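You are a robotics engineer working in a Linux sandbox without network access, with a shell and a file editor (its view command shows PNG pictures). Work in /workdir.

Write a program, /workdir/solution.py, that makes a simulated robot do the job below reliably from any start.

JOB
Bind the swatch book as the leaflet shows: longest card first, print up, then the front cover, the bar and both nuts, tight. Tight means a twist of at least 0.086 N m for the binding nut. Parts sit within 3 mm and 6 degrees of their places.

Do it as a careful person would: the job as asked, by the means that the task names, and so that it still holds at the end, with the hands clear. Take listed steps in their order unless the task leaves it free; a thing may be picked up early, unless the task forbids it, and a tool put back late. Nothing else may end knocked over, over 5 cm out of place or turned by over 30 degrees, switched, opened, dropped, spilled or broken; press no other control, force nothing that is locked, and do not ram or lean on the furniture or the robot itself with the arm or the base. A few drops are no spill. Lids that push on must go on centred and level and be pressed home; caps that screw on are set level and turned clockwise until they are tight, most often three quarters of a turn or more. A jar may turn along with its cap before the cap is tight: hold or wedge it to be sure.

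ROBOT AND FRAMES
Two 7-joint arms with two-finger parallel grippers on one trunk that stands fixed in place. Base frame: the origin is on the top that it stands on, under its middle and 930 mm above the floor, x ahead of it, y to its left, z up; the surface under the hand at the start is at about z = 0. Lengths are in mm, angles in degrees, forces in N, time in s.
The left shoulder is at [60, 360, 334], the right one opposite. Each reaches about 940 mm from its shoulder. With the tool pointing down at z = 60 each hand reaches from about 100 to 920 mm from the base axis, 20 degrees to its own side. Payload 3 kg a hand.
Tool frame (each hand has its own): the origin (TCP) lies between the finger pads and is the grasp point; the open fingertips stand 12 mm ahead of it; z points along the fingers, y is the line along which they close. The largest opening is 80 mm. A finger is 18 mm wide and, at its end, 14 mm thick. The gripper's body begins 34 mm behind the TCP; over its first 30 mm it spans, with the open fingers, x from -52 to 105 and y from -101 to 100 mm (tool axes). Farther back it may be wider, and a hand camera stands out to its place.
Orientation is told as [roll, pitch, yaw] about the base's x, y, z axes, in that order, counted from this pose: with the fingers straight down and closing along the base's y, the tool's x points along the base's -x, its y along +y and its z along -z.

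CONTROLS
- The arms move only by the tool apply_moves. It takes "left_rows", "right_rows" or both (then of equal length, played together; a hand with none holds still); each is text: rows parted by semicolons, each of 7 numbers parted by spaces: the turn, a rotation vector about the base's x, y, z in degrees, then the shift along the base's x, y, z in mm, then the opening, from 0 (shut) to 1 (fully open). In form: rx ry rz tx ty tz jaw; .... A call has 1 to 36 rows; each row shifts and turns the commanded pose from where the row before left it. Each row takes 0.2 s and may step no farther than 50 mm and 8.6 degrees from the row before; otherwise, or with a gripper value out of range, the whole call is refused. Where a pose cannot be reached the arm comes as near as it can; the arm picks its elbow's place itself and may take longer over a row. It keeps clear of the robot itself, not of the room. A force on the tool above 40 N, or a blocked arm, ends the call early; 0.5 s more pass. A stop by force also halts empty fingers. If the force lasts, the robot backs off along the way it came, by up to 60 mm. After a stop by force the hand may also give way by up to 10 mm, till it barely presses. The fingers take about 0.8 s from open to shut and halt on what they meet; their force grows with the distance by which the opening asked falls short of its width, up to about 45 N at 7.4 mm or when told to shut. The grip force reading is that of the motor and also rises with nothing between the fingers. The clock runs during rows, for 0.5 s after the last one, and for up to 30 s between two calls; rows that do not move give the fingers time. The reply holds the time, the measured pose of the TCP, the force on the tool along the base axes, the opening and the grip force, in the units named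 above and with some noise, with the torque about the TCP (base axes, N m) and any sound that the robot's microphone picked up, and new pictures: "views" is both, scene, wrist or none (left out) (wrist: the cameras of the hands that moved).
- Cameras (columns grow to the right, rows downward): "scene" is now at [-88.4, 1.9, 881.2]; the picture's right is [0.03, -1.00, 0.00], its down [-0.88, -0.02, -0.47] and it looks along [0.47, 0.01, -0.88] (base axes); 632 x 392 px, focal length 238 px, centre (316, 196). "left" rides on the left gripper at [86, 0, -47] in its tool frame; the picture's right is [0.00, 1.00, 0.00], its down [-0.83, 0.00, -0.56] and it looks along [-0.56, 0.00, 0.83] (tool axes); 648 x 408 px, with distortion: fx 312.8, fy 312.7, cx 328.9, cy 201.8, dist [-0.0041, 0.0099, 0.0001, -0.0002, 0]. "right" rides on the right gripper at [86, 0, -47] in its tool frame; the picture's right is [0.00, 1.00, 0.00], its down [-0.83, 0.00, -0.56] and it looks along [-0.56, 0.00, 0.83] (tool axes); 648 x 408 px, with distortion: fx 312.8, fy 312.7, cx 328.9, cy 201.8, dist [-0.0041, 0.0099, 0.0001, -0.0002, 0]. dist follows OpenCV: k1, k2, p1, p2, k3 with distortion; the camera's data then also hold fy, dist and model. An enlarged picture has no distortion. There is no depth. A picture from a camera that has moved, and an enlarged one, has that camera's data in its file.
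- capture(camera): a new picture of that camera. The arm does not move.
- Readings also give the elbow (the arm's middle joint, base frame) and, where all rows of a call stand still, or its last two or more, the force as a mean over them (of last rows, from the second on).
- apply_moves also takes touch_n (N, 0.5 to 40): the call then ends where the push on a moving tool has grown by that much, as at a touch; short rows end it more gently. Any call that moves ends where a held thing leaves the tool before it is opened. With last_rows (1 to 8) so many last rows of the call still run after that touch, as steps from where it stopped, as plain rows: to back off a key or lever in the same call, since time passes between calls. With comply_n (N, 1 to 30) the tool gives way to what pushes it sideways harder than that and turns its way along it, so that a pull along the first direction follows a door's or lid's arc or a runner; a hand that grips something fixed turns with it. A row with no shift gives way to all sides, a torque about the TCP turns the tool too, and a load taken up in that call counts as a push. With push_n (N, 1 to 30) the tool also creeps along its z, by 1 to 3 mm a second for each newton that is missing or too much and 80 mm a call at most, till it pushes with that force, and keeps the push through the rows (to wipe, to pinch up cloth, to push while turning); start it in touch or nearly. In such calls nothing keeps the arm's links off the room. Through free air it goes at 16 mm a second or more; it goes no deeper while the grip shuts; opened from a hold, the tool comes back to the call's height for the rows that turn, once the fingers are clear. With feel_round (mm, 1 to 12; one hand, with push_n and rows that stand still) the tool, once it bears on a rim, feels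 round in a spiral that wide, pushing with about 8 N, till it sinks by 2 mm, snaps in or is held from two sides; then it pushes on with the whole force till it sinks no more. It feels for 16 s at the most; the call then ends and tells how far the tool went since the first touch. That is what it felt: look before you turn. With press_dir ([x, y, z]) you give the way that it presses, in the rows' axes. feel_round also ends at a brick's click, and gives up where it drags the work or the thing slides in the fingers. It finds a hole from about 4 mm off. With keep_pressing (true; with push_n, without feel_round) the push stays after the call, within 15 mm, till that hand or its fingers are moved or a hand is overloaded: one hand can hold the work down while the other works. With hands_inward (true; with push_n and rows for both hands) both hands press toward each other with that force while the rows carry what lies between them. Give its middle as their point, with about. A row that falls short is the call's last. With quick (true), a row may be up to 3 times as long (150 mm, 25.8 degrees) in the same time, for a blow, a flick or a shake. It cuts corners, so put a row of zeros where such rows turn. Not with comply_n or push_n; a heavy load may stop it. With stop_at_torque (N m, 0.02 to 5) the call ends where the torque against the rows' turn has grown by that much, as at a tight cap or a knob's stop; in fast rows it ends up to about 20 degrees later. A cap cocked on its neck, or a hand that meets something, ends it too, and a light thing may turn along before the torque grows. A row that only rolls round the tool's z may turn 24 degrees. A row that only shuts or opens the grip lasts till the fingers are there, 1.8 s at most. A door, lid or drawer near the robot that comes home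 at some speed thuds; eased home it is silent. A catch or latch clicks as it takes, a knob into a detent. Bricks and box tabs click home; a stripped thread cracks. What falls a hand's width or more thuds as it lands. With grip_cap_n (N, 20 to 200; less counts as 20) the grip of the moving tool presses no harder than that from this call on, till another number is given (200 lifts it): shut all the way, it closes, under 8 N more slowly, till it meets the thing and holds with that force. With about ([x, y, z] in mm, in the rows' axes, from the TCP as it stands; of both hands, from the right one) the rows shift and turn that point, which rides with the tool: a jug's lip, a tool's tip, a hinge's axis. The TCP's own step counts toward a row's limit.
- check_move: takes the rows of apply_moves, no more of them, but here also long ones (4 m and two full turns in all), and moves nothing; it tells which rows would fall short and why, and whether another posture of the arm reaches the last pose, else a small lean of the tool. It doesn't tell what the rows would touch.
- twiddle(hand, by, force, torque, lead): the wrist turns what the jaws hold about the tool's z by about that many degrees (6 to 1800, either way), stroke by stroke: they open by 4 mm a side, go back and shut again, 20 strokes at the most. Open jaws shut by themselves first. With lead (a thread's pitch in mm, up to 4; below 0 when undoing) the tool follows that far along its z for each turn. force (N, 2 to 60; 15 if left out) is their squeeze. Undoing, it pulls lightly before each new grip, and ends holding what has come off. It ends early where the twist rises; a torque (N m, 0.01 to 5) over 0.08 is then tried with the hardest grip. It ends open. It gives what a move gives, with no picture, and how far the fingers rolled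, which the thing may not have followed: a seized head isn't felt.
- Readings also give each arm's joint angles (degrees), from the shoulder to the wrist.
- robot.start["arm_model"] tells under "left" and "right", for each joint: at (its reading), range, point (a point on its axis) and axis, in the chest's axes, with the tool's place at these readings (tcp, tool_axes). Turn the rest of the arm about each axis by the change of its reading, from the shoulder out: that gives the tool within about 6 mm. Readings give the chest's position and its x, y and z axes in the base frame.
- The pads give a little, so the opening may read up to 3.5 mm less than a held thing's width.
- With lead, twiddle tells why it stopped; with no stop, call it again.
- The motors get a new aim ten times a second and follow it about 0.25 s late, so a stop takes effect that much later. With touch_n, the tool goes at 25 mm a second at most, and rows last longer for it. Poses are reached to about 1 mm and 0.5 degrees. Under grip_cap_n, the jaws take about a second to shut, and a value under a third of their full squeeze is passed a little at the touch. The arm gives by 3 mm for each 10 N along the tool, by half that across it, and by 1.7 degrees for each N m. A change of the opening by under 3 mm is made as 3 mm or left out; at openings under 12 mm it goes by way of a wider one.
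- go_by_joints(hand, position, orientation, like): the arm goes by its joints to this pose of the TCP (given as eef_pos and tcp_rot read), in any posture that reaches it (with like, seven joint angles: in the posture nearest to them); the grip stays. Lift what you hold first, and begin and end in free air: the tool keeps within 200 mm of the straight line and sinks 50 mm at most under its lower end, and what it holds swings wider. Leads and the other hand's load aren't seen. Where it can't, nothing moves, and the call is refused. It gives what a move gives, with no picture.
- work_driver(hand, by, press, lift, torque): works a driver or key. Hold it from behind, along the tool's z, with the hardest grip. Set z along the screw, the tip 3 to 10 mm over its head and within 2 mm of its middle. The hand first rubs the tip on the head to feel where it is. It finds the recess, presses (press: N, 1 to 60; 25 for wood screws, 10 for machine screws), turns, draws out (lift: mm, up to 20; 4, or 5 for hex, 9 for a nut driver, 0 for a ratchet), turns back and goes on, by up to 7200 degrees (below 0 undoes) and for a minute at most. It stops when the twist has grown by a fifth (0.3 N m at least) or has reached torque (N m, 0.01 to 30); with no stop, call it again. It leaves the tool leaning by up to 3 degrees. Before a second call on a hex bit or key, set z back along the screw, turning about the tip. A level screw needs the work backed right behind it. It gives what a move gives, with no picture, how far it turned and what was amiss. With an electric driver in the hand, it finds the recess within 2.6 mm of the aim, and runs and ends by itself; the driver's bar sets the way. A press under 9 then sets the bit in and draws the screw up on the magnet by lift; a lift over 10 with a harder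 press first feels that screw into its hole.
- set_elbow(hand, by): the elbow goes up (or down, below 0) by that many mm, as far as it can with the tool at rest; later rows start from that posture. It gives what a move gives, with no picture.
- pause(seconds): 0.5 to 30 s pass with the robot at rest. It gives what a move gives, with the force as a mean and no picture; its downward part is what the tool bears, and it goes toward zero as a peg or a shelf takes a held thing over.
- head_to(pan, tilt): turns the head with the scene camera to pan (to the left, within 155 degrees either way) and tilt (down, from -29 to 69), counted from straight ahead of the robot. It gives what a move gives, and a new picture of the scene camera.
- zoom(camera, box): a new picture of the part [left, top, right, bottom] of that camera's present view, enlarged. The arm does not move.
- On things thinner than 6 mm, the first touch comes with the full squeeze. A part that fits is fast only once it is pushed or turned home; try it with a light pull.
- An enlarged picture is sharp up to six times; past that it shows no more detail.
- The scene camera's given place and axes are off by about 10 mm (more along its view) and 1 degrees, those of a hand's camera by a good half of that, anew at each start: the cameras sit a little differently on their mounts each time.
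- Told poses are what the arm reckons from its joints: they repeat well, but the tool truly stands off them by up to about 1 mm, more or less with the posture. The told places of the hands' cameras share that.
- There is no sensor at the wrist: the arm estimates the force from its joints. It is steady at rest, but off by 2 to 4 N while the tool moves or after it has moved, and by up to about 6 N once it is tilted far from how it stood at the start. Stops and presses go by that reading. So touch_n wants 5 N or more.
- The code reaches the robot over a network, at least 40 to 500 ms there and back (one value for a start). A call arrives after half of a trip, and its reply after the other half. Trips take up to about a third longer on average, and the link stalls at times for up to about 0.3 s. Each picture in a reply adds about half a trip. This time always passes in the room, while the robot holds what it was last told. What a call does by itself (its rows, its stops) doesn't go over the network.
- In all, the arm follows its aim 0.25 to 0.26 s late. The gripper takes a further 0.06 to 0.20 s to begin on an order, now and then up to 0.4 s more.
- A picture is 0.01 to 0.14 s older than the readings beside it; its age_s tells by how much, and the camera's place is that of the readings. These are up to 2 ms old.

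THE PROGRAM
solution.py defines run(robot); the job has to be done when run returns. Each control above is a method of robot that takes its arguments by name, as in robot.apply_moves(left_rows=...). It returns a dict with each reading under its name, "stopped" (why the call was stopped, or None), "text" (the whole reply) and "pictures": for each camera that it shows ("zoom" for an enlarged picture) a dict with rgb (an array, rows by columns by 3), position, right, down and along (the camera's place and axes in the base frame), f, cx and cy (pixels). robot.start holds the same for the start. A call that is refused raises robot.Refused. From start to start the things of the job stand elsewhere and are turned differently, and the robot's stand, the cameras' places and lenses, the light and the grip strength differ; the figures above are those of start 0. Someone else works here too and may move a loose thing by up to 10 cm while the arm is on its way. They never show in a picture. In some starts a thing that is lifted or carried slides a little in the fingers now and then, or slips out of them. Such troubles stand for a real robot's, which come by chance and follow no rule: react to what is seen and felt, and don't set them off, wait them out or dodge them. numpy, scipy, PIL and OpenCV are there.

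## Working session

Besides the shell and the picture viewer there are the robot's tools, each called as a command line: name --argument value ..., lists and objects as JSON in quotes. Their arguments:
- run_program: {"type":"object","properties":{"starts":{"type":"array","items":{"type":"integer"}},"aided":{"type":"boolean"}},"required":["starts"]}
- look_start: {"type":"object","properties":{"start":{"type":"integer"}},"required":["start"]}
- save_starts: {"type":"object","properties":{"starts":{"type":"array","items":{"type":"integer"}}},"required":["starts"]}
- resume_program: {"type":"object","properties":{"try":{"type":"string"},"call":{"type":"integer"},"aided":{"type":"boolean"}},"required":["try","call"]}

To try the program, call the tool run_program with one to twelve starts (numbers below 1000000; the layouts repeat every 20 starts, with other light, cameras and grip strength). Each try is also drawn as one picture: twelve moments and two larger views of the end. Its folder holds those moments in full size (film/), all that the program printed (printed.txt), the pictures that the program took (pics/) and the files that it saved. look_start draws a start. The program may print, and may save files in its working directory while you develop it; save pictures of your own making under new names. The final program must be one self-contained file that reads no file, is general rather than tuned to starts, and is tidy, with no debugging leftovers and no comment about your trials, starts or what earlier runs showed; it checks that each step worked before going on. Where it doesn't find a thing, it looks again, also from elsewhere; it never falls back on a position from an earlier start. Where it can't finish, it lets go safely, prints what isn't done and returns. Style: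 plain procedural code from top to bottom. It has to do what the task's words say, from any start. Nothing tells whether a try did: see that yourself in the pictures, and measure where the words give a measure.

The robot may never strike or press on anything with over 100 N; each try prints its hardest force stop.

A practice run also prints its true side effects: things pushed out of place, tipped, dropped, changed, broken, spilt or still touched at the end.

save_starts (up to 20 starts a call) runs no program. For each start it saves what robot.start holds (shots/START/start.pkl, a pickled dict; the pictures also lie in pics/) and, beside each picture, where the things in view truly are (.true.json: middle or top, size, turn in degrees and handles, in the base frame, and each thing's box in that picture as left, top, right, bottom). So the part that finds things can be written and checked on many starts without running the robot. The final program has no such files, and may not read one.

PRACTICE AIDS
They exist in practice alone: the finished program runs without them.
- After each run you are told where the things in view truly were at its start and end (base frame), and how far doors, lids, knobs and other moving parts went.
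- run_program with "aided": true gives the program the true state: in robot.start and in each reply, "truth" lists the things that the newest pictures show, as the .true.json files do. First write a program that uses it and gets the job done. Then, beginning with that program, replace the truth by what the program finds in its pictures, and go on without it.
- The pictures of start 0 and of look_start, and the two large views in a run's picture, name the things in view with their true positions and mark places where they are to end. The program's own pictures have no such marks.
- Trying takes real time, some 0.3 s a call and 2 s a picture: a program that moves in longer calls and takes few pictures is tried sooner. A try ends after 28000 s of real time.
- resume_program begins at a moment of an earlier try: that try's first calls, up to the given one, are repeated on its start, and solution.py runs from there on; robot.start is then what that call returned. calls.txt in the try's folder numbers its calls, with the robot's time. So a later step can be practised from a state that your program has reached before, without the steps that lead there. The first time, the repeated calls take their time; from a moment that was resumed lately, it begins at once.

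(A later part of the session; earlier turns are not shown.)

View /workdir/pics/all_scene.png

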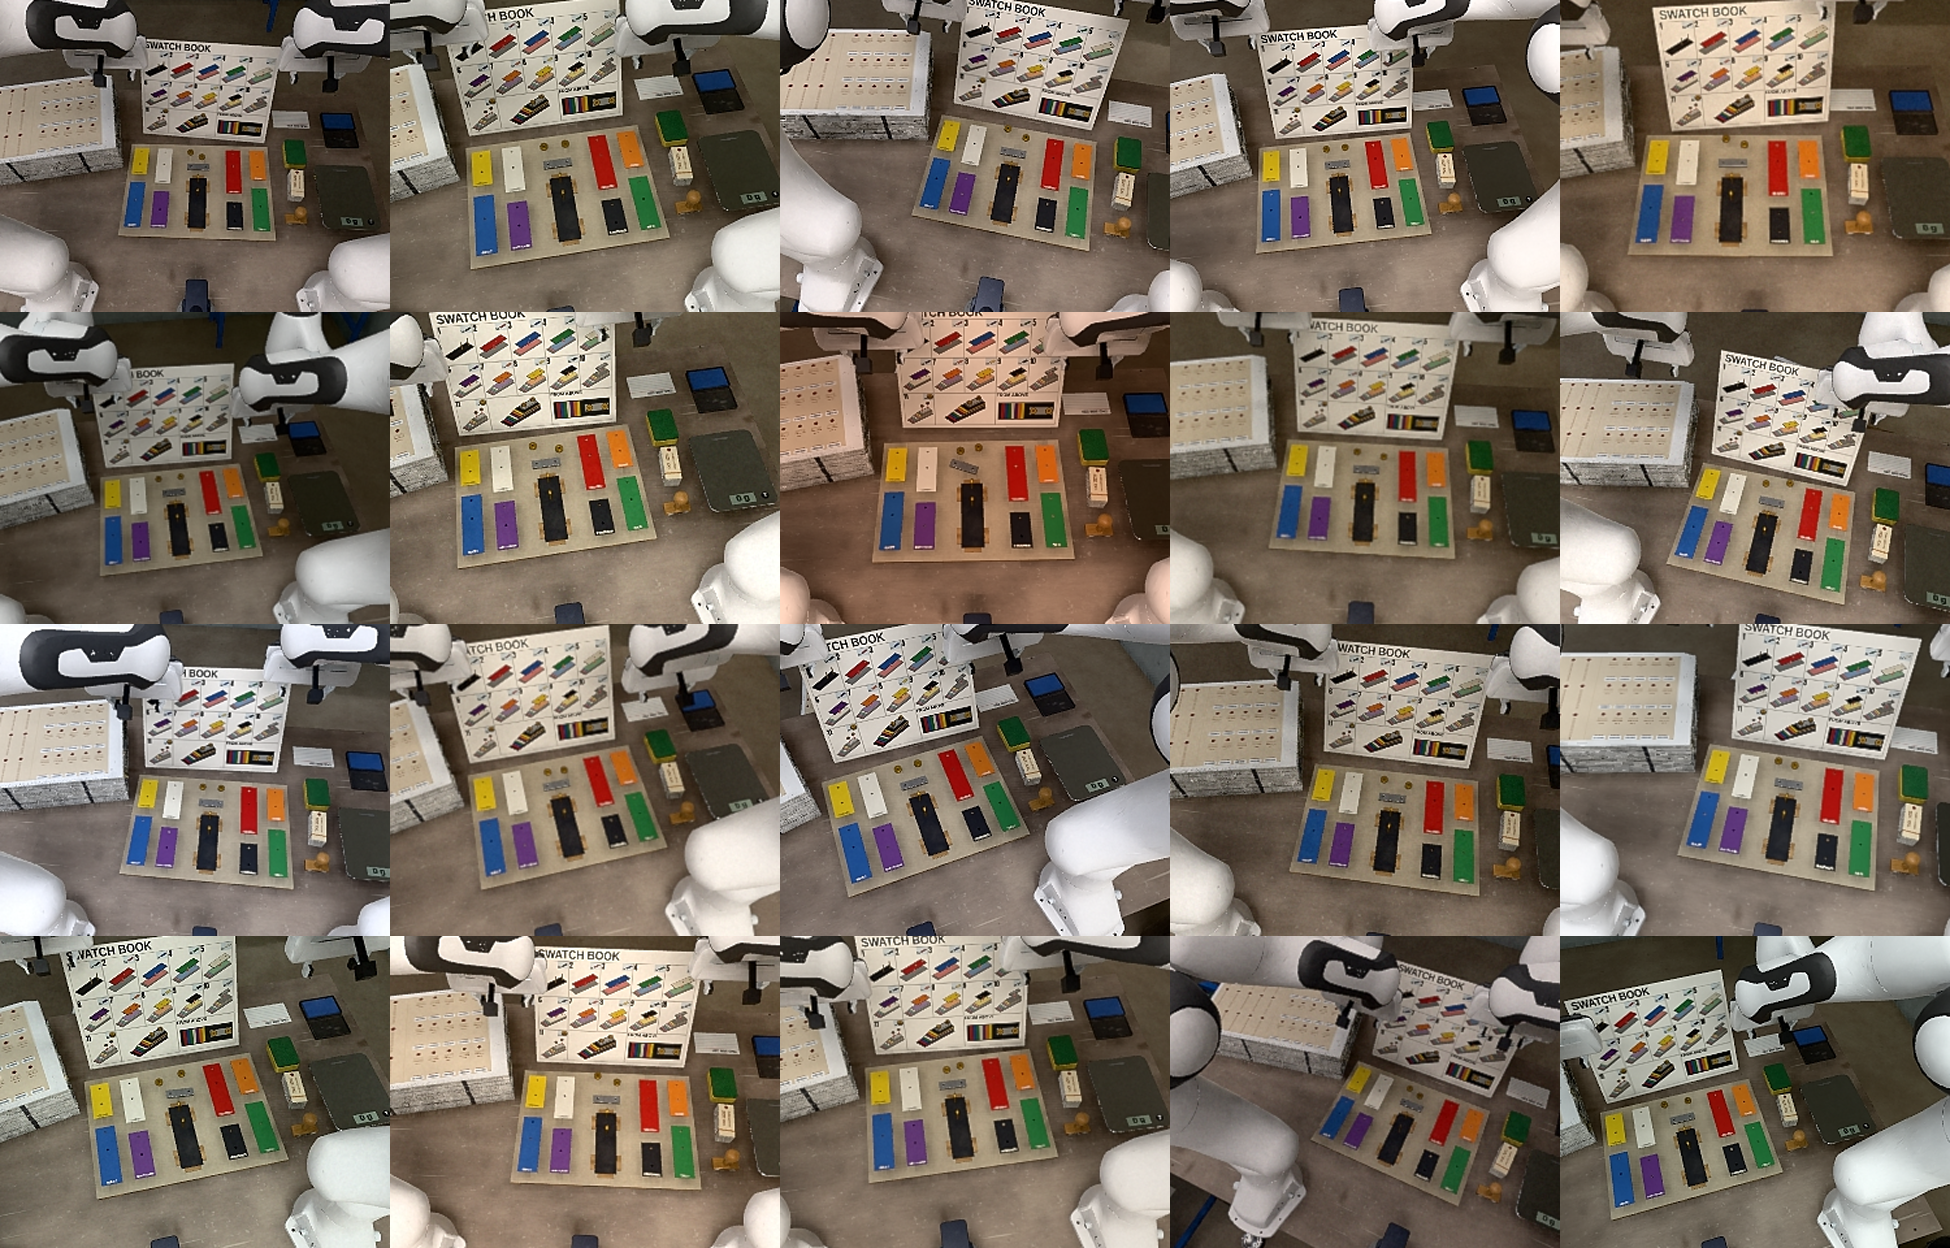

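```bash
cd /workdir; python3 -c "
import json,pickle
for s in range(20):
    T={}
    for c in ['scene','left','right']:
        d=json.load(open(f'shots/{s}/pics/000_{c}.true.json'))
        for t in d['things']:
            T[(t['name'],tuple(t['centre']))]=t
    st=pickle.load(open(f'shots/{s}/start.pkl','rb'))
    bc=[t for t in T.values() if t['name']=='back cover'][0]
    y0=bc['centre'][1]
    print('---',s,bc['centre'],bc['yaw'],st['left_eef_pos'],st['left_tcp_rot'],st['right_eef_pos'],st['right_tcp_rot'],st['head pan, tilt'],st['chest position'], st['pictures']['scene']['f'],st['pictures']['left']['f'],st['pictures']['right']['f'],st['pictures']['left']['rgb'].shape)
    print('    ',[(t['name'][:9],t['centre'][0],t['centre'][1]-y0,t.get('yaw')) for t in T.values() if 'card' in t['name'] or 'front' in t['name']])
    print('    ',[(t['name'],t['centre'][0],t['centre'][1]-y0,t.get('yaw')) for t in T.values() if 'bind' in t['name'] or 'leaf' in t['name']])
"
```

```text
--- 0 [325.0, 5.0, 34.0] -90.0 [552.2, 236.0, 295.9] [0.0, 0.0, 0.0] [531.2, -275.4, 315.1] [0.0, 0.0, 0.1] [1.6, 61.8] [0.0, 0.1, 334.1] 238.4 312.8 312.8 (408, 648, 3)
     [('red sampl', 435.0, -112.0, -90.0), ('blue samp', 310.0, 190.0, -90.0), ('green sam', 305.0, -190.0, -90.0), ('white sam', 450.0, 112.0, -90.0), ('purple sa', 295.0, 112.0, -90.0), ('orange sa', 460.0, -190.0, -90.0), ('yellow sa', 465.0, 190.0, -90.0), ('front cov', 280.0, -112.0, -90.0)]
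     [('binding bar', 450.0, 0.0, 0.0), ('binding nut', 505.0, 28.0, -90.0), ('binding nut', 488.0, -10.0, 88.0)]
--- 1 [325.0, -45.0, 34.0] -90.0 [551.1, 156.2, 314.3] [0.0, 0.0, 0.0] [485.1, -274.4, 296.6] [0.0, -0.1, 0.1] [-9.4, 61.8] [0.0, 0.1, 334.0] 310.3 312.8 312.8 (408, 648, 3)
     [('red sampl', 435.0, -112.0, -90.0), ('blue samp', 310.0, 190.0, -90.0), ('green sam', 305.0, -190.0, -90.0), ('white sam', 450.0, 112.0, -90.0), ('purple sa', 295.0, 112.0, -90.0), ('orange sa', 460.0, -190.0, -90.0), ('yellow sa', 465.0, 190.0, -90.0), ('front cov', 280.0, -112.0, -90.0)]
     [('binding bar', 450.0, 0.0, 0.0), ('binding nut', 505.0, 28.0, -90.0), ('binding nut', 505.0, -28.0, -90.0), ('swatch book leaflet', 679.0, 12.0, -90.0)]
--- 2 [325.0, 5.0, 34.0] -90.0 [633.0, 279.2, 246.0] [0.0, 0.0, 0.0] [663.7, -208.8, 338.6] [0.0, 0.0, 0.0] [13.1, 64.0] [-0.1, 0.2, 334.1] 276.2 312.8 312.8 (408, 648, 3)
     [('red sampl', 435.0, -112.0, -90.0), ('blue samp', 310.0, 190.0, -90.0), ('green sam', 305.0, -190.0, -90.0), ('white sam', 450.0, 112.0, -90.0), ('purple sa', 295.0, 112.0, -90.0), ('orange sa', 460.0, -190.0, -90.0), ('yellow sa', 465.0, 190.0, -90.0), ('front cov', 280.0, -112.0, -90.0)]
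     [('binding bar', 450.0, 0.0, 0.0)]
--- 3 [325.0, 5.0, 34.0] -90.0 [623.0, 220.5, 315.0] [0.0, 0.0, 0.0] [609.6, -205.5, 247.4] [0.0, 0.1, 0.0] [-6.5, 61.7] [0.1, 0.0, 334.0] 271.0 312.8 312.8 (408, 648, 3)
     [('red sampl', 435.0, -112.0, -90.0), ('blue samp', 310.0, 190.0, -90.0), ('green sam', 305.0, -190.0, -90.0), ('white sam', 450.0, 112.0, -90.0), ('purple sa', 295.0, 112.0, -90.0), ('orange sa', 460.0, -190.0, -90.0), ('yellow sa', 465.0, 190.0, -90.0), ('front cov', 280.0, -112.0, -90.0), ('job card', 670.0, -325.0, None)]
     [('binding bar', 450.0, 0.0, 0.0), ('swatch book leaflet', 663.0, -32.0, -91.0)]
--- 4 [325.0, 55.0, 34.0] -90.0 [549.6, 385.6, 280.0] [0.0, 0.0, -0.1] [582.8, -176.7, 351.6] [0.1, -0.1, 0.0] [0.1, 62.2] [-0.1, 0.0, 334.0] 305.6 312.8 312.8 (408, 648, 3)
     [('red sampl', 435.0, -112.0, -90.0), ('blue samp', 310.0, 190.0, -90.0), ('green sam', 305.0, -190.0, -90.0), ('white sam', 450.0, 112.0, -90.0), ('purple sa', 295.0, 112.0, -90.0), ('orange sa', 460.0, -190.0, -90.0), ('yellow sa', 465.0, 190.0, -90.0), ('front cov', 280.0, -112.0, -90.0)]
     [('binding bar', 450.0, 0.0, 0.0), ('binding nut', 523.0, 20.0, 78.0), ('binding nut', 505.0, -28.0, -90.0)]
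--- 5 [325.0, -45.0, 34.0] -90.0 [573.7, 133.2, 296.4] [0.0, 0.0, 0.0] [477.1, -293.8, 274.3] [0.1, -0.1, 0.0] [-7.0, 60.5] [-0.1, 0.1, 334.0] 251.1 312.8 312.8 (408, 648, 3)
     [('red sampl', 435.0, -112.0, -90.0), ('blue samp', 310.0, 190.0, -90.0), ('green sam', 305.0, -190.0, -90.0), ('white sam', 450.0, 112.0, -90.0), ('purple sa', 295.0, 112.0, -90.0), ('orange sa', 460.0, -190.0, -90.0), ('yellow sa', 465.0, 190.0, -90.0), ('front cov', 280.0, -112.0, -90.0)]
     [('binding bar', 450.0, 0.0, 0.0), ('binding nut', 505.0, 44.0, 113.0), ('binding nut', 505.0, -28.0, -90.0), ('swatch book leaflet', 669.0, 0.0, -92.0)]
--- 6 [325.0, 5.0, 34.0] -90.0 [470.8, 252.8, 298.6] [0.0, 0.0, -0.2] [516.0, -184.9, 339.0] [0.0, -0.1, 0.1] [-9.3, 63.6] [-0.1, 0.1, 334.1] 309.8 312.8 312.8 (408, 648, 3)
     [('red sampl', 435.0, -112.0, -90.0), ('blue samp', 310.0, 190.0, -90.0), ('green sam', 305.0, -190.0, -90.0), ('white sam', 450.0, 112.0, -90.0), ('purple sa', 295.0, 112.0, -90.0), ('orange sa', 460.0, -190.0, -90.0), ('yellow sa', 465.0, 190.0, -90.0), ('front cov', 280.0, -112.0, -90.0)]
     [('binding bar', 450.0, 0.0, 0.0), ('binding nut', 505.0, 28.0, -90.0), ('binding nut', 486.0, -38.0, -174.0)]
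--- 7 [325.0, 5.0, 34.0] -90.0 [546.8, 192.4, 291.5] [0.0, 0.0, -0.1] [559.1, -244.8, 255.0] [0.0, 0.0, 0.0] [-1.3, 62.3] [-0.3, 0.2, 334.1] 305.8 312.8 312.8 (408, 648, 3)
     [('red sampl', 435.0, -112.0, -90.0), ('blue samp', 310.0, 190.0, -90.0), ('green sam', 305.0, -190.0, -90.0), ('white sam', 450.0, 112.0, -90.0), ('purple sa', 295.0, 112.0, -90.0), ('orange sa', 460.0, -190.0, -90.0), ('yellow sa', 465.0, 190.0, -90.0), ('front cov', 280.0, -112.0, -90.0), ('job card', 670.0, -325.0, None)]
     [('binding bar', 458.0, 19.0, 159.0), ('binding nut', 505.0, 28.0, -90.0), ('binding nut', 514.0, -19.0, 77.0), ('swatch book leaflet', 686.0, -27.0, -91.0)]
--- 8 [325.0, 5.0, 34.0] -90.0 [638.4, 247.7, 278.0] [0.0, 0.0, 0.0] [583.3, -250.0, 315.4] [0.0, 0.0, 0.0] [3.2, 62.3] [0.1, -0.1, 333.9] 284.9 312.8 312.8 (408, 648, 3)
     [('red sampl', 435.0, -112.0, -90.0), ('blue samp', 310.0, 190.0, -90.0), ('green sam', 305.0, -190.0, -90.0), ('white sam', 450.0, 112.0, -90.0), ('purple sa', 295.0, 112.0, -90.0), ('orange sa', 460.0, -190.0, -90.0), ('yellow sa', 465.0, 190.0, -90.0), ('front cov', 280.0, -112.0, -90.0)]
     [('binding bar', 450.0, 0.0, 0.0), ('binding nut', 505.0, 28.0, -90.0), ('binding nut', 493.0, -47.0, -105.0), ('swatch book leaflet', 670.0, -5.0, -90.0)]
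--- 9 [275.0, 55.0, 34.0] -90.0 [546.8, 390.5, 293.7] [0.1, 0.0, 0.1] [536.1, -102.6, 260.8] [0.0, 0.0, 0.0] [12.2, 61.0] [-0.1, 0.0, 333.9] 270.3 312.8 312.8 (408, 648, 3)
     [('red sampl', 385.0, -112.0, -90.0), ('blue samp', 260.0, 190.0, -90.0), ('green sam', 255.0, -190.0, -90.0), ('white sam', 400.0, 112.0, -90.0), ('purple sa', 245.0, 112.0, -90.0), ('orange sa', 410.0, -190.0, -90.0), ('yellow sa', 415.0, 190.0, -90.0), ('front cov', 230.0, -112.0, -90.0)]
     [('binding bar', 400.0, 0.0, 0.0), ('binding nut', 455.0, 28.0, -90.0), ('binding nut', 471.0, -40.0, -77.0), ('swatch book leaflet', 617.0, 1.0, -93.0)]
--- 10 [325.0, 5.0, 34.0] -90.0 [481.2, 185.8, 346.2] [0.0, -0.1, 0.0] [588.8, -188.9, 319.2] [0.0, 0.0, 0.0] [4.4, 60.9] [0.0, 0.2, 333.9] 260.3 312.8 312.8 (408, 648, 3)
     [('red sampl', 435.0, -112.0, -90.0), ('blue samp', 310.0, 190.0, -90.0), ('green sam', 305.0, -190.0, -90.0), ('white sam', 450.0, 112.0, -90.0), ('purple sa', 295.0, 112.0, -90.0), ('orange sa', 460.0, -190.0, -90.0), ('yellow sa', 465.0, 190.0, -90.0), ('front cov', 280.0, -112.0, -90.0), ('job card', 670.0, -325.0, None)]
     [('binding bar', 450.0, 0.0, 0.0), ('binding nut', 505.0, 28.0, -90.0), ('binding nut', 505.0, -28.0, -90.0), ('swatch book leaflet', 680.0, 12.0, -88.0)]
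--- 11 [325.0, -95.0, 34.0] -90.0 [607.6, 147.2, 251.2] [0.0, 0.0, 0.0] [486.0, -362.5, 246.4] [0.0, 0.0, 0.1] [-12.6, 61.5] [-0.2, -0.0, 334.0] 286.6 312.8 312.8 (408, 648, 3)
     [('red sampl', 435.0, -112.0, -90.0), ('blue samp', 310.0, 190.0, -90.0), ('green sam', 305.0, -190.0, -90.0), ('white sam', 450.0, 112.0, -90.0), ('purple sa', 295.0, 112.0, -90.0), ('orange sa', 460.0, -190.0, -90.0), ('yellow sa', 465.0, 190.0, -90.0), ('front cov', 280.0, -112.0, -90.0)]
     [('binding bar', 450.0, 0.0, 0.0), ('binding nut', 495.0, 15.0, -157.0), ('binding nut', 491.0, -30.0, -15.0), ('swatch book leaflet', 676.0, 8.0, -91.0)]
--- 12 [325.0, -95.0, 34.0] -90.0 [644.1, 102.7, 270.2] [0.0, 0.0, 0.0] [484.4, -309.5, 320.3] [-0.1, -0.1, 0.1] [-20.3, 63.1] [-0.1, -0.0, 334.0] 295.3 312.8 312.8 (408, 648, 3)
     [('red sampl', 435.0, -112.0, -90.0), ('blue samp', 310.0, 190.0, -90.0), ('green sam', 305.0, -190.0, -90.0), ('white sam', 450.0, 112.0, -90.0), ('purple sa', 295.0, 112.0, -90.0), ('orange sa', 460.0, -190.0, -90.0), ('yellow sa', 465.0, 190.0, -90.0), ('front cov', 280.0, -112.0, -90.0)]
     [('binding bar', 450.0, 0.0, 0.0), ('binding nut', 505.0, 28.0, -90.0), ('binding nut', 505.0, -28.0, -90.0), ('swatch book leaflet', 680.0, -29.0, -93.0)]
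--- 13 [325.0, 5.0, 34.0] -90.0 [608.6, 262.8, 253.1] [0.0, 0.0, 0.0] [483.5, -240.2, 341.2] [-0.1, 0.0, 0.1] [8.8, 61.2] [0.1, 0.0, 334.0] 292.7 312.8 312.8 (408, 648, 3)
     [('red sampl', 435.0, -112.0, -90.0), ('blue samp', 310.0, 190.0, -90.0), ('green sam', 305.0, -190.0, -90.0), ('white sam', 450.0, 112.0, -90.0), ('purple sa', 295.0, 112.0, -90.0), ('orange sa', 460.0, -190.0, -90.0), ('yellow sa', 465.0, 190.0, -90.0), ('front cov', 280.0, -112.0, -90.0)]
     [('binding bar', 450.0, 0.0, 0.0), ('binding nut', 505.0, 28.0, -90.0), ('binding nut', 494.0, -40.0, 169.0)]
--- 14 [325.0, 5.0, 34.0] -90.0 [639.3, 278.3, 313.4] [-0.1, 0.1, 0.0] [612.9, -325.3, 288.9] [0.0, 0.0, 0.0] [10.1, 63.4] [-0.0, -0.1, 334.1] 296.3 312.8 312.8 (408, 648, 3)
     [('red sampl', 435.0, -112.0, -90.0), ('blue samp', 310.0, 190.0, -90.0), ('green sam', 305.0, -190.0, -90.0), ('white sam', 450.0, 112.0, -90.0), ('purple sa', 295.0, 112.0, -90.0), ('orange sa', 460.0, -190.0, -90.0), ('yellow sa', 465.0, 190.0, -90.0), ('front cov', 280.0, -112.0, -90.0), ('job card', 670.0, -325.0, None)]
     [('binding bar', 450.0, 0.0, 0.0), ('binding nut', 514.0, 36.0, 73.0), ('binding nut', 508.0, -8.0, -96.0)]
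--- 15 [325.0, -95.0, 34.0] -90.0 [659.7, 128.9, 287.3] [0.0, 0.0, 0.0] [458.0, -414.9, 349.5] [0.0, 0.0, 0.0] [-11.9, 62.4] [0.0, -0.0, 333.9] 293.5 312.8 312.8 (408, 648, 3)
     [('red sampl', 435.0, -112.0, -90.0), ('blue samp', 310.0, 190.0, -90.0), ('green sam', 305.0, -190.0, -90.0), ('white sam', 450.0, 112.0, -90.0), ('purple sa', 295.0, 112.0, -90.0), ('orange sa', 460.0, -190.0, -90.0), ('yellow sa', 465.0, 190.0, -90.0), ('front cov', 280.0, -112.0, -90.0)]
     [('binding bar', 447.0, -12.0, 175.0), ('binding nut', 490.0, 35.0, -13.0), ('binding nut', 505.0, -28.0, -90.0), ('swatch book leaflet', 675.0, 0.0, -91.0)]
--- 16 [325.0, -45.0, 34.0] -90.0 [538.5, 200.3, 270.2] [0.0, 0.1, 0.0] [553.2, -288.3, 310.2] [0.0, -0.1, 0.1] [2.1, 62.1] [0.1, -0.3, 334.1] 290.7 312.8 312.8 (408, 648, 3)
     [('red sampl', 435.0, -112.0, -90.0), ('blue samp', 310.0, 190.0, -90.0), ('green sam', 305.0, -190.0, -90.0), ('white sam', 450.0, 112.0, -90.0), ('purple sa', 295.0, 112.0, -90.0), ('orange sa', 460.0, -190.0, -90.0), ('yellow sa', 465.0, 190.0, -90.0), ('front cov', 280.0, -112.0, -90.0)]
     [('binding bar', 450.0, 0.0, 0.0), ('binding nut', 524.0, 25.0, -90.0), ('binding nut', 505.0, -28.0, -90.0)]
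--- 17 [325.0, -45.0, 34.0] -90.0 [521.5, 203.4, 256.5] [0.0, 0.0, 0.0] [459.7, -245.9, 346.4] [0.0, 0.0, 0.0] [-9.4, 62.8] [-0.1, 0.0, 334.0] 292.4 312.8 312.8 (408, 648, 3)
     [('red sampl', 435.0, -112.0, -90.0), ('blue samp', 310.0, 190.0, -90.0), ('green sam', 305.0, -190.0, -90.0), ('white sam', 450.0, 112.0, -90.0), ('purple sa', 295.0, 112.0, -90.0), ('orange sa', 460.0, -190.0, -90.0), ('yellow sa', 465.0, 190.0, -90.0), ('front cov', 280.0, -112.0, -90.0)]
     [('binding bar', 450.0, 0.0, 0.0), ('binding nut', 497.0, 10.0, -24.0), ('binding nut', 505.0, -28.0, -90.0)]
--- 18 [325.0, 105.0, 34.0] -90.0 [474.6, 296.9, 279.9] [0.0, 0.0, 0.0] [564.2, -48.3, 283.6] [0.0, 0.0, -0.1] [24.7, 62.7] [0.1, 0.0, 333.9] 247.3 312.8 312.8 (408, 648, 3)
     [('red sampl', 435.0, -112.0, -90.0), ('blue samp', 310.0, 190.0, -90.0), ('green sam', 305.0, -190.0, -90.0), ('white sam', 450.0, 112.0, -90.0), ('purple sa', 295.0, 112.0, -90.0), ('orange sa', 460.0, -190.0, -90.0), ('yellow sa', 465.0, 190.0, -90.0), ('front cov', 280.0, -112.0, -90.0), ('job card', 670.0, -325.0, None)]
     [('binding bar', 450.0, 0.0, 0.0), ('binding nut', 505.0, 28.0, -90.0), ('binding nut', 492.0, -11.0, -84.0), ('swatch book leaflet', 688.0, -9.0, -90.0)]
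--- 19 [325.0, 5.0, 34.0] -90.0 [468.7, 219.4, 301.4] [0.0, 0.0, 0.0] [493.3, -263.5, 254.7] [-0.1, 0.0, -0.1] [-17.6, 61.1] [0.1, -0.0, 334.1] 262.0 312.8 312.8 (408, 648, 3)
     [('red sampl', 435.0, -112.0, -90.0), ('blue samp', 310.0, 190.0, -90.0), ('green sam', 305.0, -190.0, -90.0), ('white sam', 450.0, 112.0, -90.0), ('purple sa', 295.0, 112.0, -90.0), ('orange sa', 460.0, -190.0, -90.0), ('yellow sa', 465.0, 190.0, -90.0), ('front cov', 280.0, -112.0, -90.0), ('job card', 670.0, -325.0, None)]
     [('binding bar', 450.0, 0.0, 0.0), ('binding nut', 510.0, 42.0, -131.0), ('binding nut', 505.0, -28.0, -90.0)]
```

look_start --start 7

```text
time_s: 0.0
left_eef_pos: [546.8, 192.4, 291.5]
left_tcp_rot: [0.0, 0.0, -0.1]
left_force: [0.0, 0.0, 0.0]
left_wrist_torque: [0.0, 0.0, 0.0]
left_grip_width: 80.0
left_gripper_force: 0.1
left_joint angles: [13.1, -3.0, 5.8, 128.4, 0.3, 54.6, 18.7]
left_elbow: [122.0, 337.1, 653.9]
right_eef_pos: [559.1, -244.8, 255.0]
right_tcp_rot: [0.0, 0.0, 0.0]
right_force: [0.0, 0.0, 0.0]
right_wrist_torque: [0.0, 0.0, 0.0]
right_grip_width: 80.0
right_gripper_force: 0.1
right_joint angles: [8.3, -0.5, 4.7, 131.4, 0.1, 49.1, 13.0]
right_elbow: [138.1, -342.1, 650.9]
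chest position: [-0.3, 0.2, 334.1]
chest axes: [[1.0, 0.0, 0.0], [0.0, 1.0, 0.0], [0.0, 0.0, 1.0]]
head pan, tilt: [-1.3, 62.3]
pictures: runs/002_start7/pics/000_scene.png, runs/002_start7/pics/000_right.png, runs/002_start7/pics/000_left.png
```

```bash
cd /workdir; mkdir -p dev; cat > dev/lib0.py <<'EOF'
import numpy as np, cv2, pickle
from scipy.spatial.transform import Rotation as Rot
R0 = np.diag([-1.0, 1.0, -1.0])
def rpy(a): return Rot.from_euler('xyz', a, degrees=True)
class S: pass
def rows_to(p0, r0, p1, r1, jaw, step=45., astep=8.):
    dp = np.array(p1, float)-np.array(p0, float)
    dr = (rpy(r1)*rpy(r0).inv()).as_rotvec(degrees=True)
    n = max(1, int(np.ceil(max(np.linalg.norm(dp)/step, np.linalg.norm(dr)/astep))))
    row = ' '.join(f'{v:.3f}' for v in list(dr/n)+list(dp/n)+[jaw])
    return [row]*n
def goto(robot, hand, p, r=(0,0,0), jaw=1.0, views=None, step=45., **kw):
    rows = rows_to(S.last[hand+'_eef_pos'], S.last[hand+'_tcp_rot'], p, r, jaw, step)
    a = {hand+'_rows': ';'.join(rows)}
    if views: a['views']=views
    S.last = robot.apply_moves(**a, **kw)
    print(hand, p, r, '->', S.last[hand+'_eef_pos'], S.last[hand+'_tcp_rot'], S.last[hand+'_force'], S.last[hand+'_grip_width'], S.last['stopped'], S.last['time_s'])
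    return S.last
EOF
cat dev/lib0.py > solution.py; cat >> solution.py <<'EOF'
def run(robot):
    S.last = robot.start
    print(robot.start.keys())
    goto(robot,'left',[400,330,330])
    r=goto(robot,'right',[400,-330,330], views='scene')
    print(r['text'])
    print({k:v for k,v in r.items() if k not in('pictures','text')})
    z=robot.zoom(camera='scene', box=[265,70,405,165]); print(z['text']); print({k:v for k,v in z['pictures']['zoom'].items() if k!='rgb'}, z['pictures']['zoom']['rgb'].shape)
    robot.zoom(camera='scene', box=[255,150,395,240])
    goto(robot,'right',[430,5,250], views='wrist')
    goto(robot,'right',[450,5,130], views='wrist')
    z=robot.zoom(camera='right', box=[220,0,440,140]); print(z['text']); print({k:v for k,v in z['pictures']['zoom'].items() if k!='rgb'}, z['pictures']['zoom']['rgb'].shape)
    goto(robot,'right',[380,5,110], views='wrist')
    goto(robot,'right',[300,5,110], views='wrist')
    goto(robot,'right',[300,-107,110], views='wrist')
    goto(robot,'right',[430,-107,110], views='wrist')
    goto(robot,'right',[430,-107,110],(0,0,80), views='wrist')
    goto(robot,'right',[370,-10,100],(0,0,80), views='wrist')
    goto(robot,'right',[490,0,100],(0,0,0), views='wrist')
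    goto(robot,'right',[490,0,220],(0,-35,0), views='wrist')
    robot.zoom(camera='right', box=[0,0,324,204])
    robot.zoom(camera='right', box=[324,0,648,204])
EOF
```

```text
(no output)
```

run_program --starts '[0]' --aided true

```text
start 0: the program ran to its end; ended at 26 s after 17 calls; force stops 0; side effects: none; picture: runs/003_start0/film.png
truly, at the start (base frame, mm): back cover middle [325.0, 5.0, 34.0], turned -90.0 degrees; red sample card middle [435.0, -107.0, 21.0], turned -90.0 degrees; blue sample card middle [310.0, 195.0, 21.0], turned -90.0 degrees; green sample card middle [305.0, -185.0, 21.0], turned -90.0 degrees; white sample card middle [450.0, 117.0, 21.0], turned -90.0 degrees; purple sample card middle [295.0, 117.0, 21.0], turned -90.0 degrees; orange sample card middle [460.0, -185.0, 21.0], turned -90.0 degrees; yellow sample card middle [465.0, 195.0, 21.0], turned -90.0 degrees; front cover middle [280.0, -107.0, 21.0], turned -90.0 degrees; binding bar middle [450.0, 5.0, 15.0], turned 0.0 degrees; binding nut middle [505.0, 33.0, 17.0], turned -90.0 degrees; binding nut middle [488.0, -5.0, 17.0], turned 88.0 degrees; sponge middle [510.0, -310.0, 16.0]; printed sheet middle [555.0, 509.0, 113.0], its own corners [[750.0, 316.0, 113.0], [658.0, 764.0, 113.0], [359.0, 702.0, 113.0], [452.0, 255.0, 113.0]], 100% lying open; outsize tag pack middle [390.0, -300.0, 18.0], turned 174.0 degrees; printed sheet middle [555.0, 513.0, 114.0], its own corners [[749.0, 318.0, 114.0], [660.0, 766.0, 114.0], [361.0, 707.0, 114.0], [450.0, 259.0, 114.0]], 100% lying open
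truly, at the end (base frame, mm): back cover middle [325.0, 5.0, 34.0], turned -90.0 degrees; red sample card middle [435.0, -107.0, 21.0], turned -90.0 degrees; blue sample card middle [310.0, 195.0, 21.0], turned -90.0 degrees; green sample card middle [305.0, -185.0, 21.0], turned -90.0 degrees; white sample card middle [450.0, 117.0, 21.0], turned -90.0 degrees; purple sample card middle [295.0, 117.0, 21.0], turned -90.0 degrees; orange sample card middle [460.0, -185.0, 21.0], turned -90.0 degrees; yellow sample card middle [465.0, 195.0, 21.0], turned -90.0 degrees; front cover middle [280.0, -107.0, 21.0], turned -90.0 degrees; binding bar middle [450.0, 5.0, 15.0], turned 0.0 degrees; binding nut middle [505.0, 33.0, 17.0], turned -90.0 degrees; binding nut middle [488.0, -5.0, 17.0], turned 88.0 degrees; swatch book leaflet middle [672.0, -14.0, 133.0], turned -94.0 degrees; beige work board middle [375.0, 5.0, 10.0], turned -90.0 degrees; printed sheet middle [555.0, 509.0, 113.0], its own corners [[750.0, 316.0, 113.0], [658.0, 764.0, 113.0], [359.0, 702.0, 113.0], [452.0, 255.0, 113.0]], 100% lying open; printed sheet middle [555.0, 513.0, 114.0], its own corners [[749.0, 318.0, 114.0], [660.0, 766.0, 114.0], [361.0, 707.0, 114.0], [450.0, 259.0, 114.0]], 100% lying open
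113.0], 'corners': [[359.0, 702.0, 113.0], [452.0, 255.0, 113.0], [750.0, 316.0, 113.0], [658.0, 764.0, 113.0]], 'top_z': 113.0, 'own_corners': [[750.0, 316.0, 113.0], [658.0, 764.0, 113.0], [359.0, 702.0, 113.0], [452.0, 255.0, 113.0]], 'lies_open': 1.0}, {'name': 'printed sheet', 'centre': [555.0, 513.0, 114.0], 'corners': [[361.0, 707.0, 114.0], [450.0, 259.0, 114.0], [749.0, 318.0, 114.0], [660.0, 766.0, 114.0]], 'top_z': 114.0, 'own_corners': [[749.0, 318.0, 114.0], [660.0, 766.0, 114.0], [361.0, 707.0, 114.0], [450.0, 259.0, 114.0]], 'lies_open': 1.0}, {'name': 'printed sheet', 'centre': [555.0, 516.0, 115.0], 'corners': [[360.0, 710.0, 114.0], [451.0, 262.0, 114.0], [750.0, 322.0, 115.0], [659.0, 770.0, 114.0]], 'top_z': 115.0, 'own_corners': [[750.0, 322.0, 115.0], [659.0, 770.0, 114.0], [360.0, 710.0, 114.0], [451.0, 262.0, 114.0]], 'lies_open': 1.0}]}
4.13 times; it has an f, cx and cy of its own
{'position': array([-88.4,   2. , 881.2]), 'right': array([ 0.0271, -0.9996,  0.    ]), 'down': array([-0.8811, -0.0239, -0.4724]), 'along': array([ 0.4722,  0.0128, -0.8814]), 'f': 983.8, 'cx': 237.6, 'cy': 519.9, 'age_s': 0.055} (392, 632, 3)
right [430, 5, 250] (0, 0, 0) -> [430.0, 5.6, 249.8] [-0.2, 0.1, 0.0] [-0.8, 1.0, -0.1] 80.0 None 7.1
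right [450, 5, 130] (0, 0, 0) -> [450.3, 5.5, 130.7] [0.0, 0.1, 0.1] [-1.5, 0.6, 1.3] 80.0 None 8.7
2.93 times; it has an f, cx and cy of its own
{'position': array([363.5,   5.8, 177.8]), 'right': array([-2.2e-03,  1.0e+00, -2.0e-04]), 'down': array([0.8266, 0.0019, 0.5627]), 'along': array([ 0.5627,  0.0011, -0.8266]), 'f': 916.7, 'cx': 320.5, 'cy': 591.7, 'age_s': 0.053} (411, 648, 3)
right [380, 5, 110] (0, 0, 0) -> [380.4, 4.0, 109.8] [0.1, -0.3, 0.0] [1.0, 0.6, 0.8] 80.0 None 10.6
right [300, 5, 110] (0, 0, 0) -> [300.1, 5.5, 110.2] [0.3, 0.0, -0.2] [-0.2, 1.1, 1.6] 80.0 None 12.0
right [300, -107, 110] (0, 0, 0) -> [299.8, -107.2, 109.4] [0.0, 0.2, 0.0] [0.2, 0.5, -0.3] 80.0 None 13.5
right [430, -107, 110] (0, 0, 0) -> [430.5, -107.2, 110.5] [-0.2, 0.2, 0.1] [-0.5, 0.0, 0.4] 80.0 None 15.3
right [430, -107, 110] (0, 0, 80) -> [428.9, -106.6, 109.4] [0.1, -0.2, 80.4] [-0.7, 0.2, 0.7] 80.0 None 18.3
right [370, -10, 100] (0, 0, 80) -> [370.0, -9.8, 100.6] [-0.1, 0.0, 79.4] [-0.8, 0.3, 1.8] 80.0 None 19.9
right [490, 0, 100] (0, 0, 0) -> [490.7, 0.4, 99.0] [0.0, -0.2, 0.1] [-1.0, 0.4, 0.0] 80.0 None 22.9
right [490, 0, 220] (0, -35, 0) -> [489.9, -1.0, 220.1] [0.0, -35.2, 0.2] [0.6, 0.0, -0.1] 80.0 None 24.8
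```

```bash
cd /workdir; ls runs/003_start0 runs/003_start0/pics; head -c 2500 runs/003_start0/printed.txt; cat runs/003_start0/calls.txt | cut -c1-200
```

```text
runs/003_start0:
calls.txt
film
film.png
pics
printed.txt
solution.py

runs/003_start0/pics:
000_left.json
000_left.png
000_right.json
000_right.png
000_scene.json
000_scene.png
002_scene.json
002_scene.png
003_zoom.json
003_zoom.png
004_zoom.json
004_zoom.png
005_right.json
005_right.png
006_right.json
006_right.png
008_zoom.json
008_zoom.png
009_right.json
009_right.png
010_right.json
010_right.png
011_right.json
011_right.png
012_right.json
012_right.png
014_right.json
014_right.png
015_right.json
015_right.png
016_right.json
016_right.png
018_right.json
018_right.png
019_zoom.json
019_zoom.png
020_zoom.json
020_zoom.png
dict_keys(['stopped', 'text', 'time_s', 'left_eef_pos', 'left_tcp_rot', 'left_force', 'left_wrist_torque', 'left_grip_width', 'left_gripper_force', 'left_joint angles', 'left_elbow', 'right_eef_pos', 'right_tcp_rot', 'right_force', 'right_wrist_torque', 'right_grip_width', 'right_gripper_force', 'right_joint angles', 'right_elbow', 'chest position', 'chest axes', 'head pan, tilt', 'truth', 'pictures', 'arm_model'])
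left [400, 330, 330] (0, 0, 0) -> [399.9, 329.8, 329.3] [-0.1, -0.2, 0.0] [1.4, 0.8, 0.5] 80.0 None 1.7
right [400, -330, 330] (0, 0, 0) -> [400.0, -330.7, 330.1] [0.0, -0.1, 0.0] [-0.6, 1.6, 1.0] 80.0 None 3.5
time_s: 3.5
left_eef_pos: [400.5, 329.2, 329.5]
left_tcp_rot: [0.0, 0.0, 0.0]
left_force: [0.7, 2.2, -1.1]
left_wrist_torque: [-0.26, 0.01, 0.13]
left_grip_width: 80.0
left_gripper_force: 0.0
left_joint angles: [5.7, -37.4, -0.5, 154.0, -0.4, 63.3, 5.5]
left_elbow: [-65.0, 373.0, 635.1]
right_eef_pos: [400.0, -330.7, 330.1]
right_tcp_rot: [0.0, -0.1, 0.0]
right_force: [-0.6, 1.6, 1.0]
right_wrist_torque: [-0.04, -0.1, 0.21]
right_grip_width: 80.0
right_gripper_force: 0.0
right_joint angles: [3.5, -37.6, 1.4, 154.1, 1.0, 63.4, 4.1]
right_elbow: [-67.1, -366.0, 634.9]
right joints allow a turn about the tool's z of: [170.0, -270.0]
chest position: [-0.1, 0.1, 334.1]
chest axes: [[1.0, -0.0002, 0.0], [0.0002, 1.0, 0.0], [0.0, 0.0, 1.0]]
head pan, tilt: [1.6, 61.8]
{'stopped': None, 'time_s': 3.5, 'left_eef_pos': [400.5, 329.2, 329.5], 'left_tcp_rot': [0.0, 0.0, 0.0], 'left_force': [0.7, 2.2, -1.1], 'left_wrist_torque': [-0.26, 0.01, 0.13], 'left_grip_width': 80.0, 'left_gripper_force': 0.0, 'left_joint angles': [5.7, -37.4, -0.5, 154.0, -0.4, 63.3, 5.5], 'left_elbow': [-65.0, 373.0, 635.1], 'right_eef_pos': [400.0, -330.7, 330.1], 'right_tcp_rot': [0.0, -0.1, 0.0], 'right_force': [-0.6, 1.6, 1.0], 'right_wrist_torque': [-0.04, -0.1, 0.21], 'right_grip_width': 80.0, 'right_gripper_force': 0.0, 'right_joint angles': [3.5, -37.6, 1.4, 154.1, 1.0, 63.4, 4.1], 'right_elbow': [-67.1, -366.0, 634.9], "right joints allow a turn about the tool's z of": [170.0, -270.0], 'chest position': [-0.1, 0.1, 334.1], 'chest axes': [[1.0, -0.0002, 0.0], [0.0002, 1.0, 0.0], [0.0, 0.0, 1.0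]], 'head pan, tilt': [1.6, 61.8], 'truth': [{'name': 'back cover', 'centre': [325.0, 5.0, 34.0], 'size': [54.0, 170.0, 46.0], 'yaw': -90.0, 'tilt': 0, 'foot_top_z': [11.0, 58.0]}, {'name': 'red sample card', 'centre': [435.0, -107.0, 21.0], 'size': [48.0, 160.0, 3.0], 'yaw': -901 1.7 s apply_moves
2 3.5 s apply_moves
3 4.0 s zoom
4 4.5 s zoom
5 7.1 s apply_moves
6 8.7 s apply_moves
7 9.2 s zoom
8 10.6 s apply_moves
9 12.0 s apply_moves
10 13.5 s apply_moves
11 15.3 s apply_moves
12 18.3 s apply_moves
13 19.9 s apply_moves
14 22.9 s apply_moves
15 24.8 s apply_moves
16 25.4 s zoom
17 25.8 s zoom
```

View /workdir/runs/003_start0/film.png

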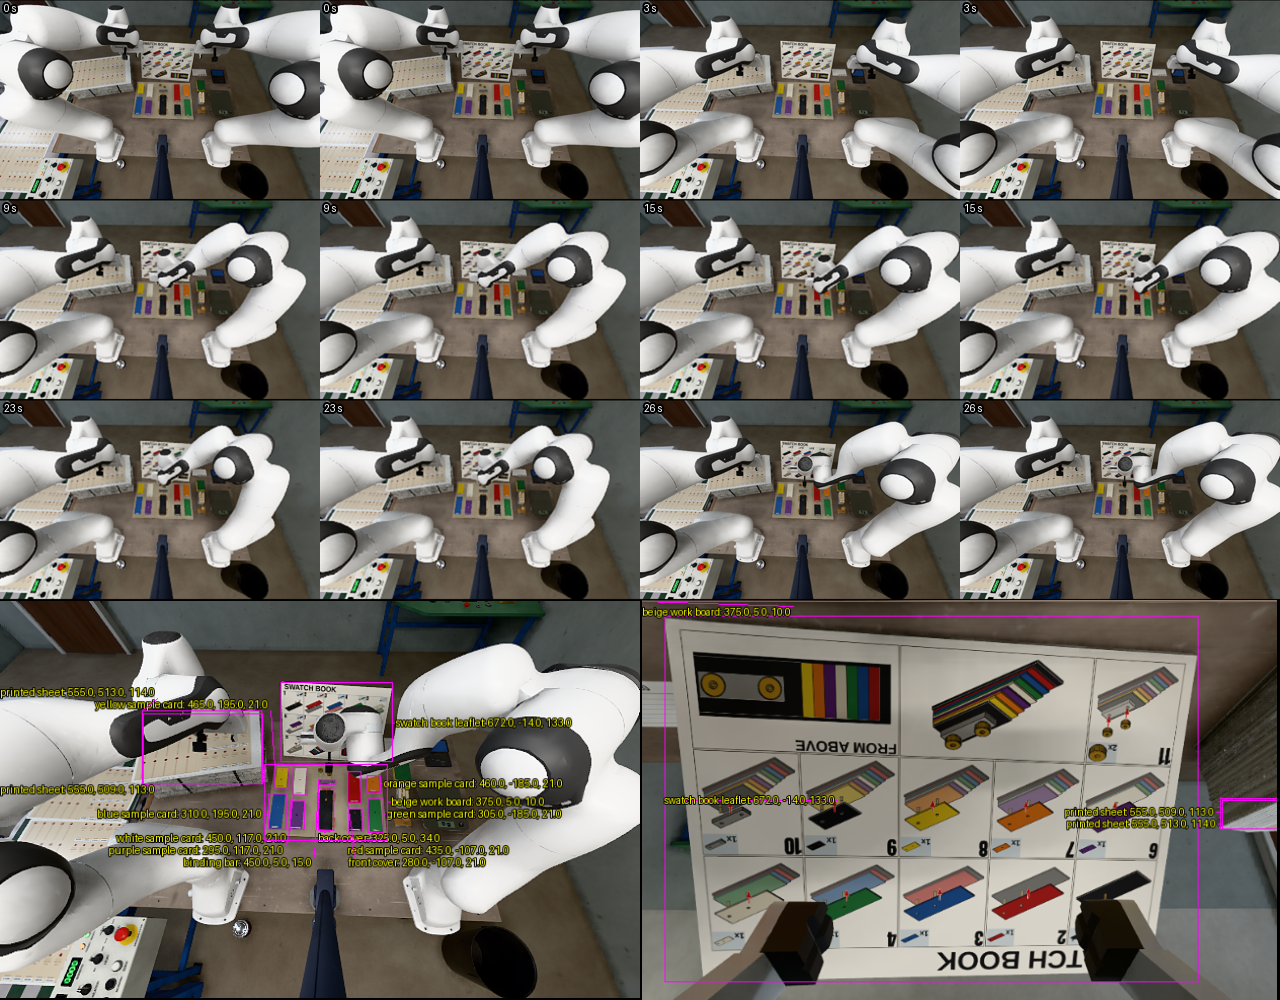

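```bash
cd /workdir; cat > dev/mont.py <<'EOF'
import sys,cv2,numpy as np
def mont(files,out,cols=2,scale=1.0,rot=False):
    ims=[cv2.imread(f) for f in files]
    h=max(i.shape[0] for i in ims); w=max(i.shape[1] for i in ims)
    t=[]
    for f,i in zip(files,ims):
        if rot: i=cv2.rotate(i,cv2.ROTATE_180)
        c=np.zeros((h,w,3),np.uint8); c[:i.shape[0],:i.shape[1]]=i
        c=cv2.resize(c,None,fx=scale,fy=scale,interpolation=cv2.INTER_CUBIC if scale>1 else cv2.INTER_AREA)
        cv2.putText(c,f.split('/')[-1][:-4],(4,14),0,0.5,(0,255,255),1)
        t.append(c)
    while len(t)%cols: t.append(np.zeros_like(t[0]))
    cv2.imwrite(out,np.vstack([np.hstack(t[i:i+cols]) for i in range(0,len(t),cols)]))
if __name__=='__main__':
    mont(sys.argv[4:],sys.argv[1],int(sys.argv[2]),float(sys.argv[3]))
EOF
P=runs/003_start0/pics; python3 dev/mont.py pics/m1.png 2 1.3 $P/003_zoom.png $P/004_zoom.png $P/019_zoom.png $P/020_zoom.png;  python3 dev/mont.py pics/m2.png 3 1 $P/005_right.png $P/006_right.png $P/008_zoom.png $P/009_right.png $P/010_right.png $P/011_right.png $P/012_right.png $P/014_right.png $P/015_right.png $P/016_right.png
```

```text
(no output)
```

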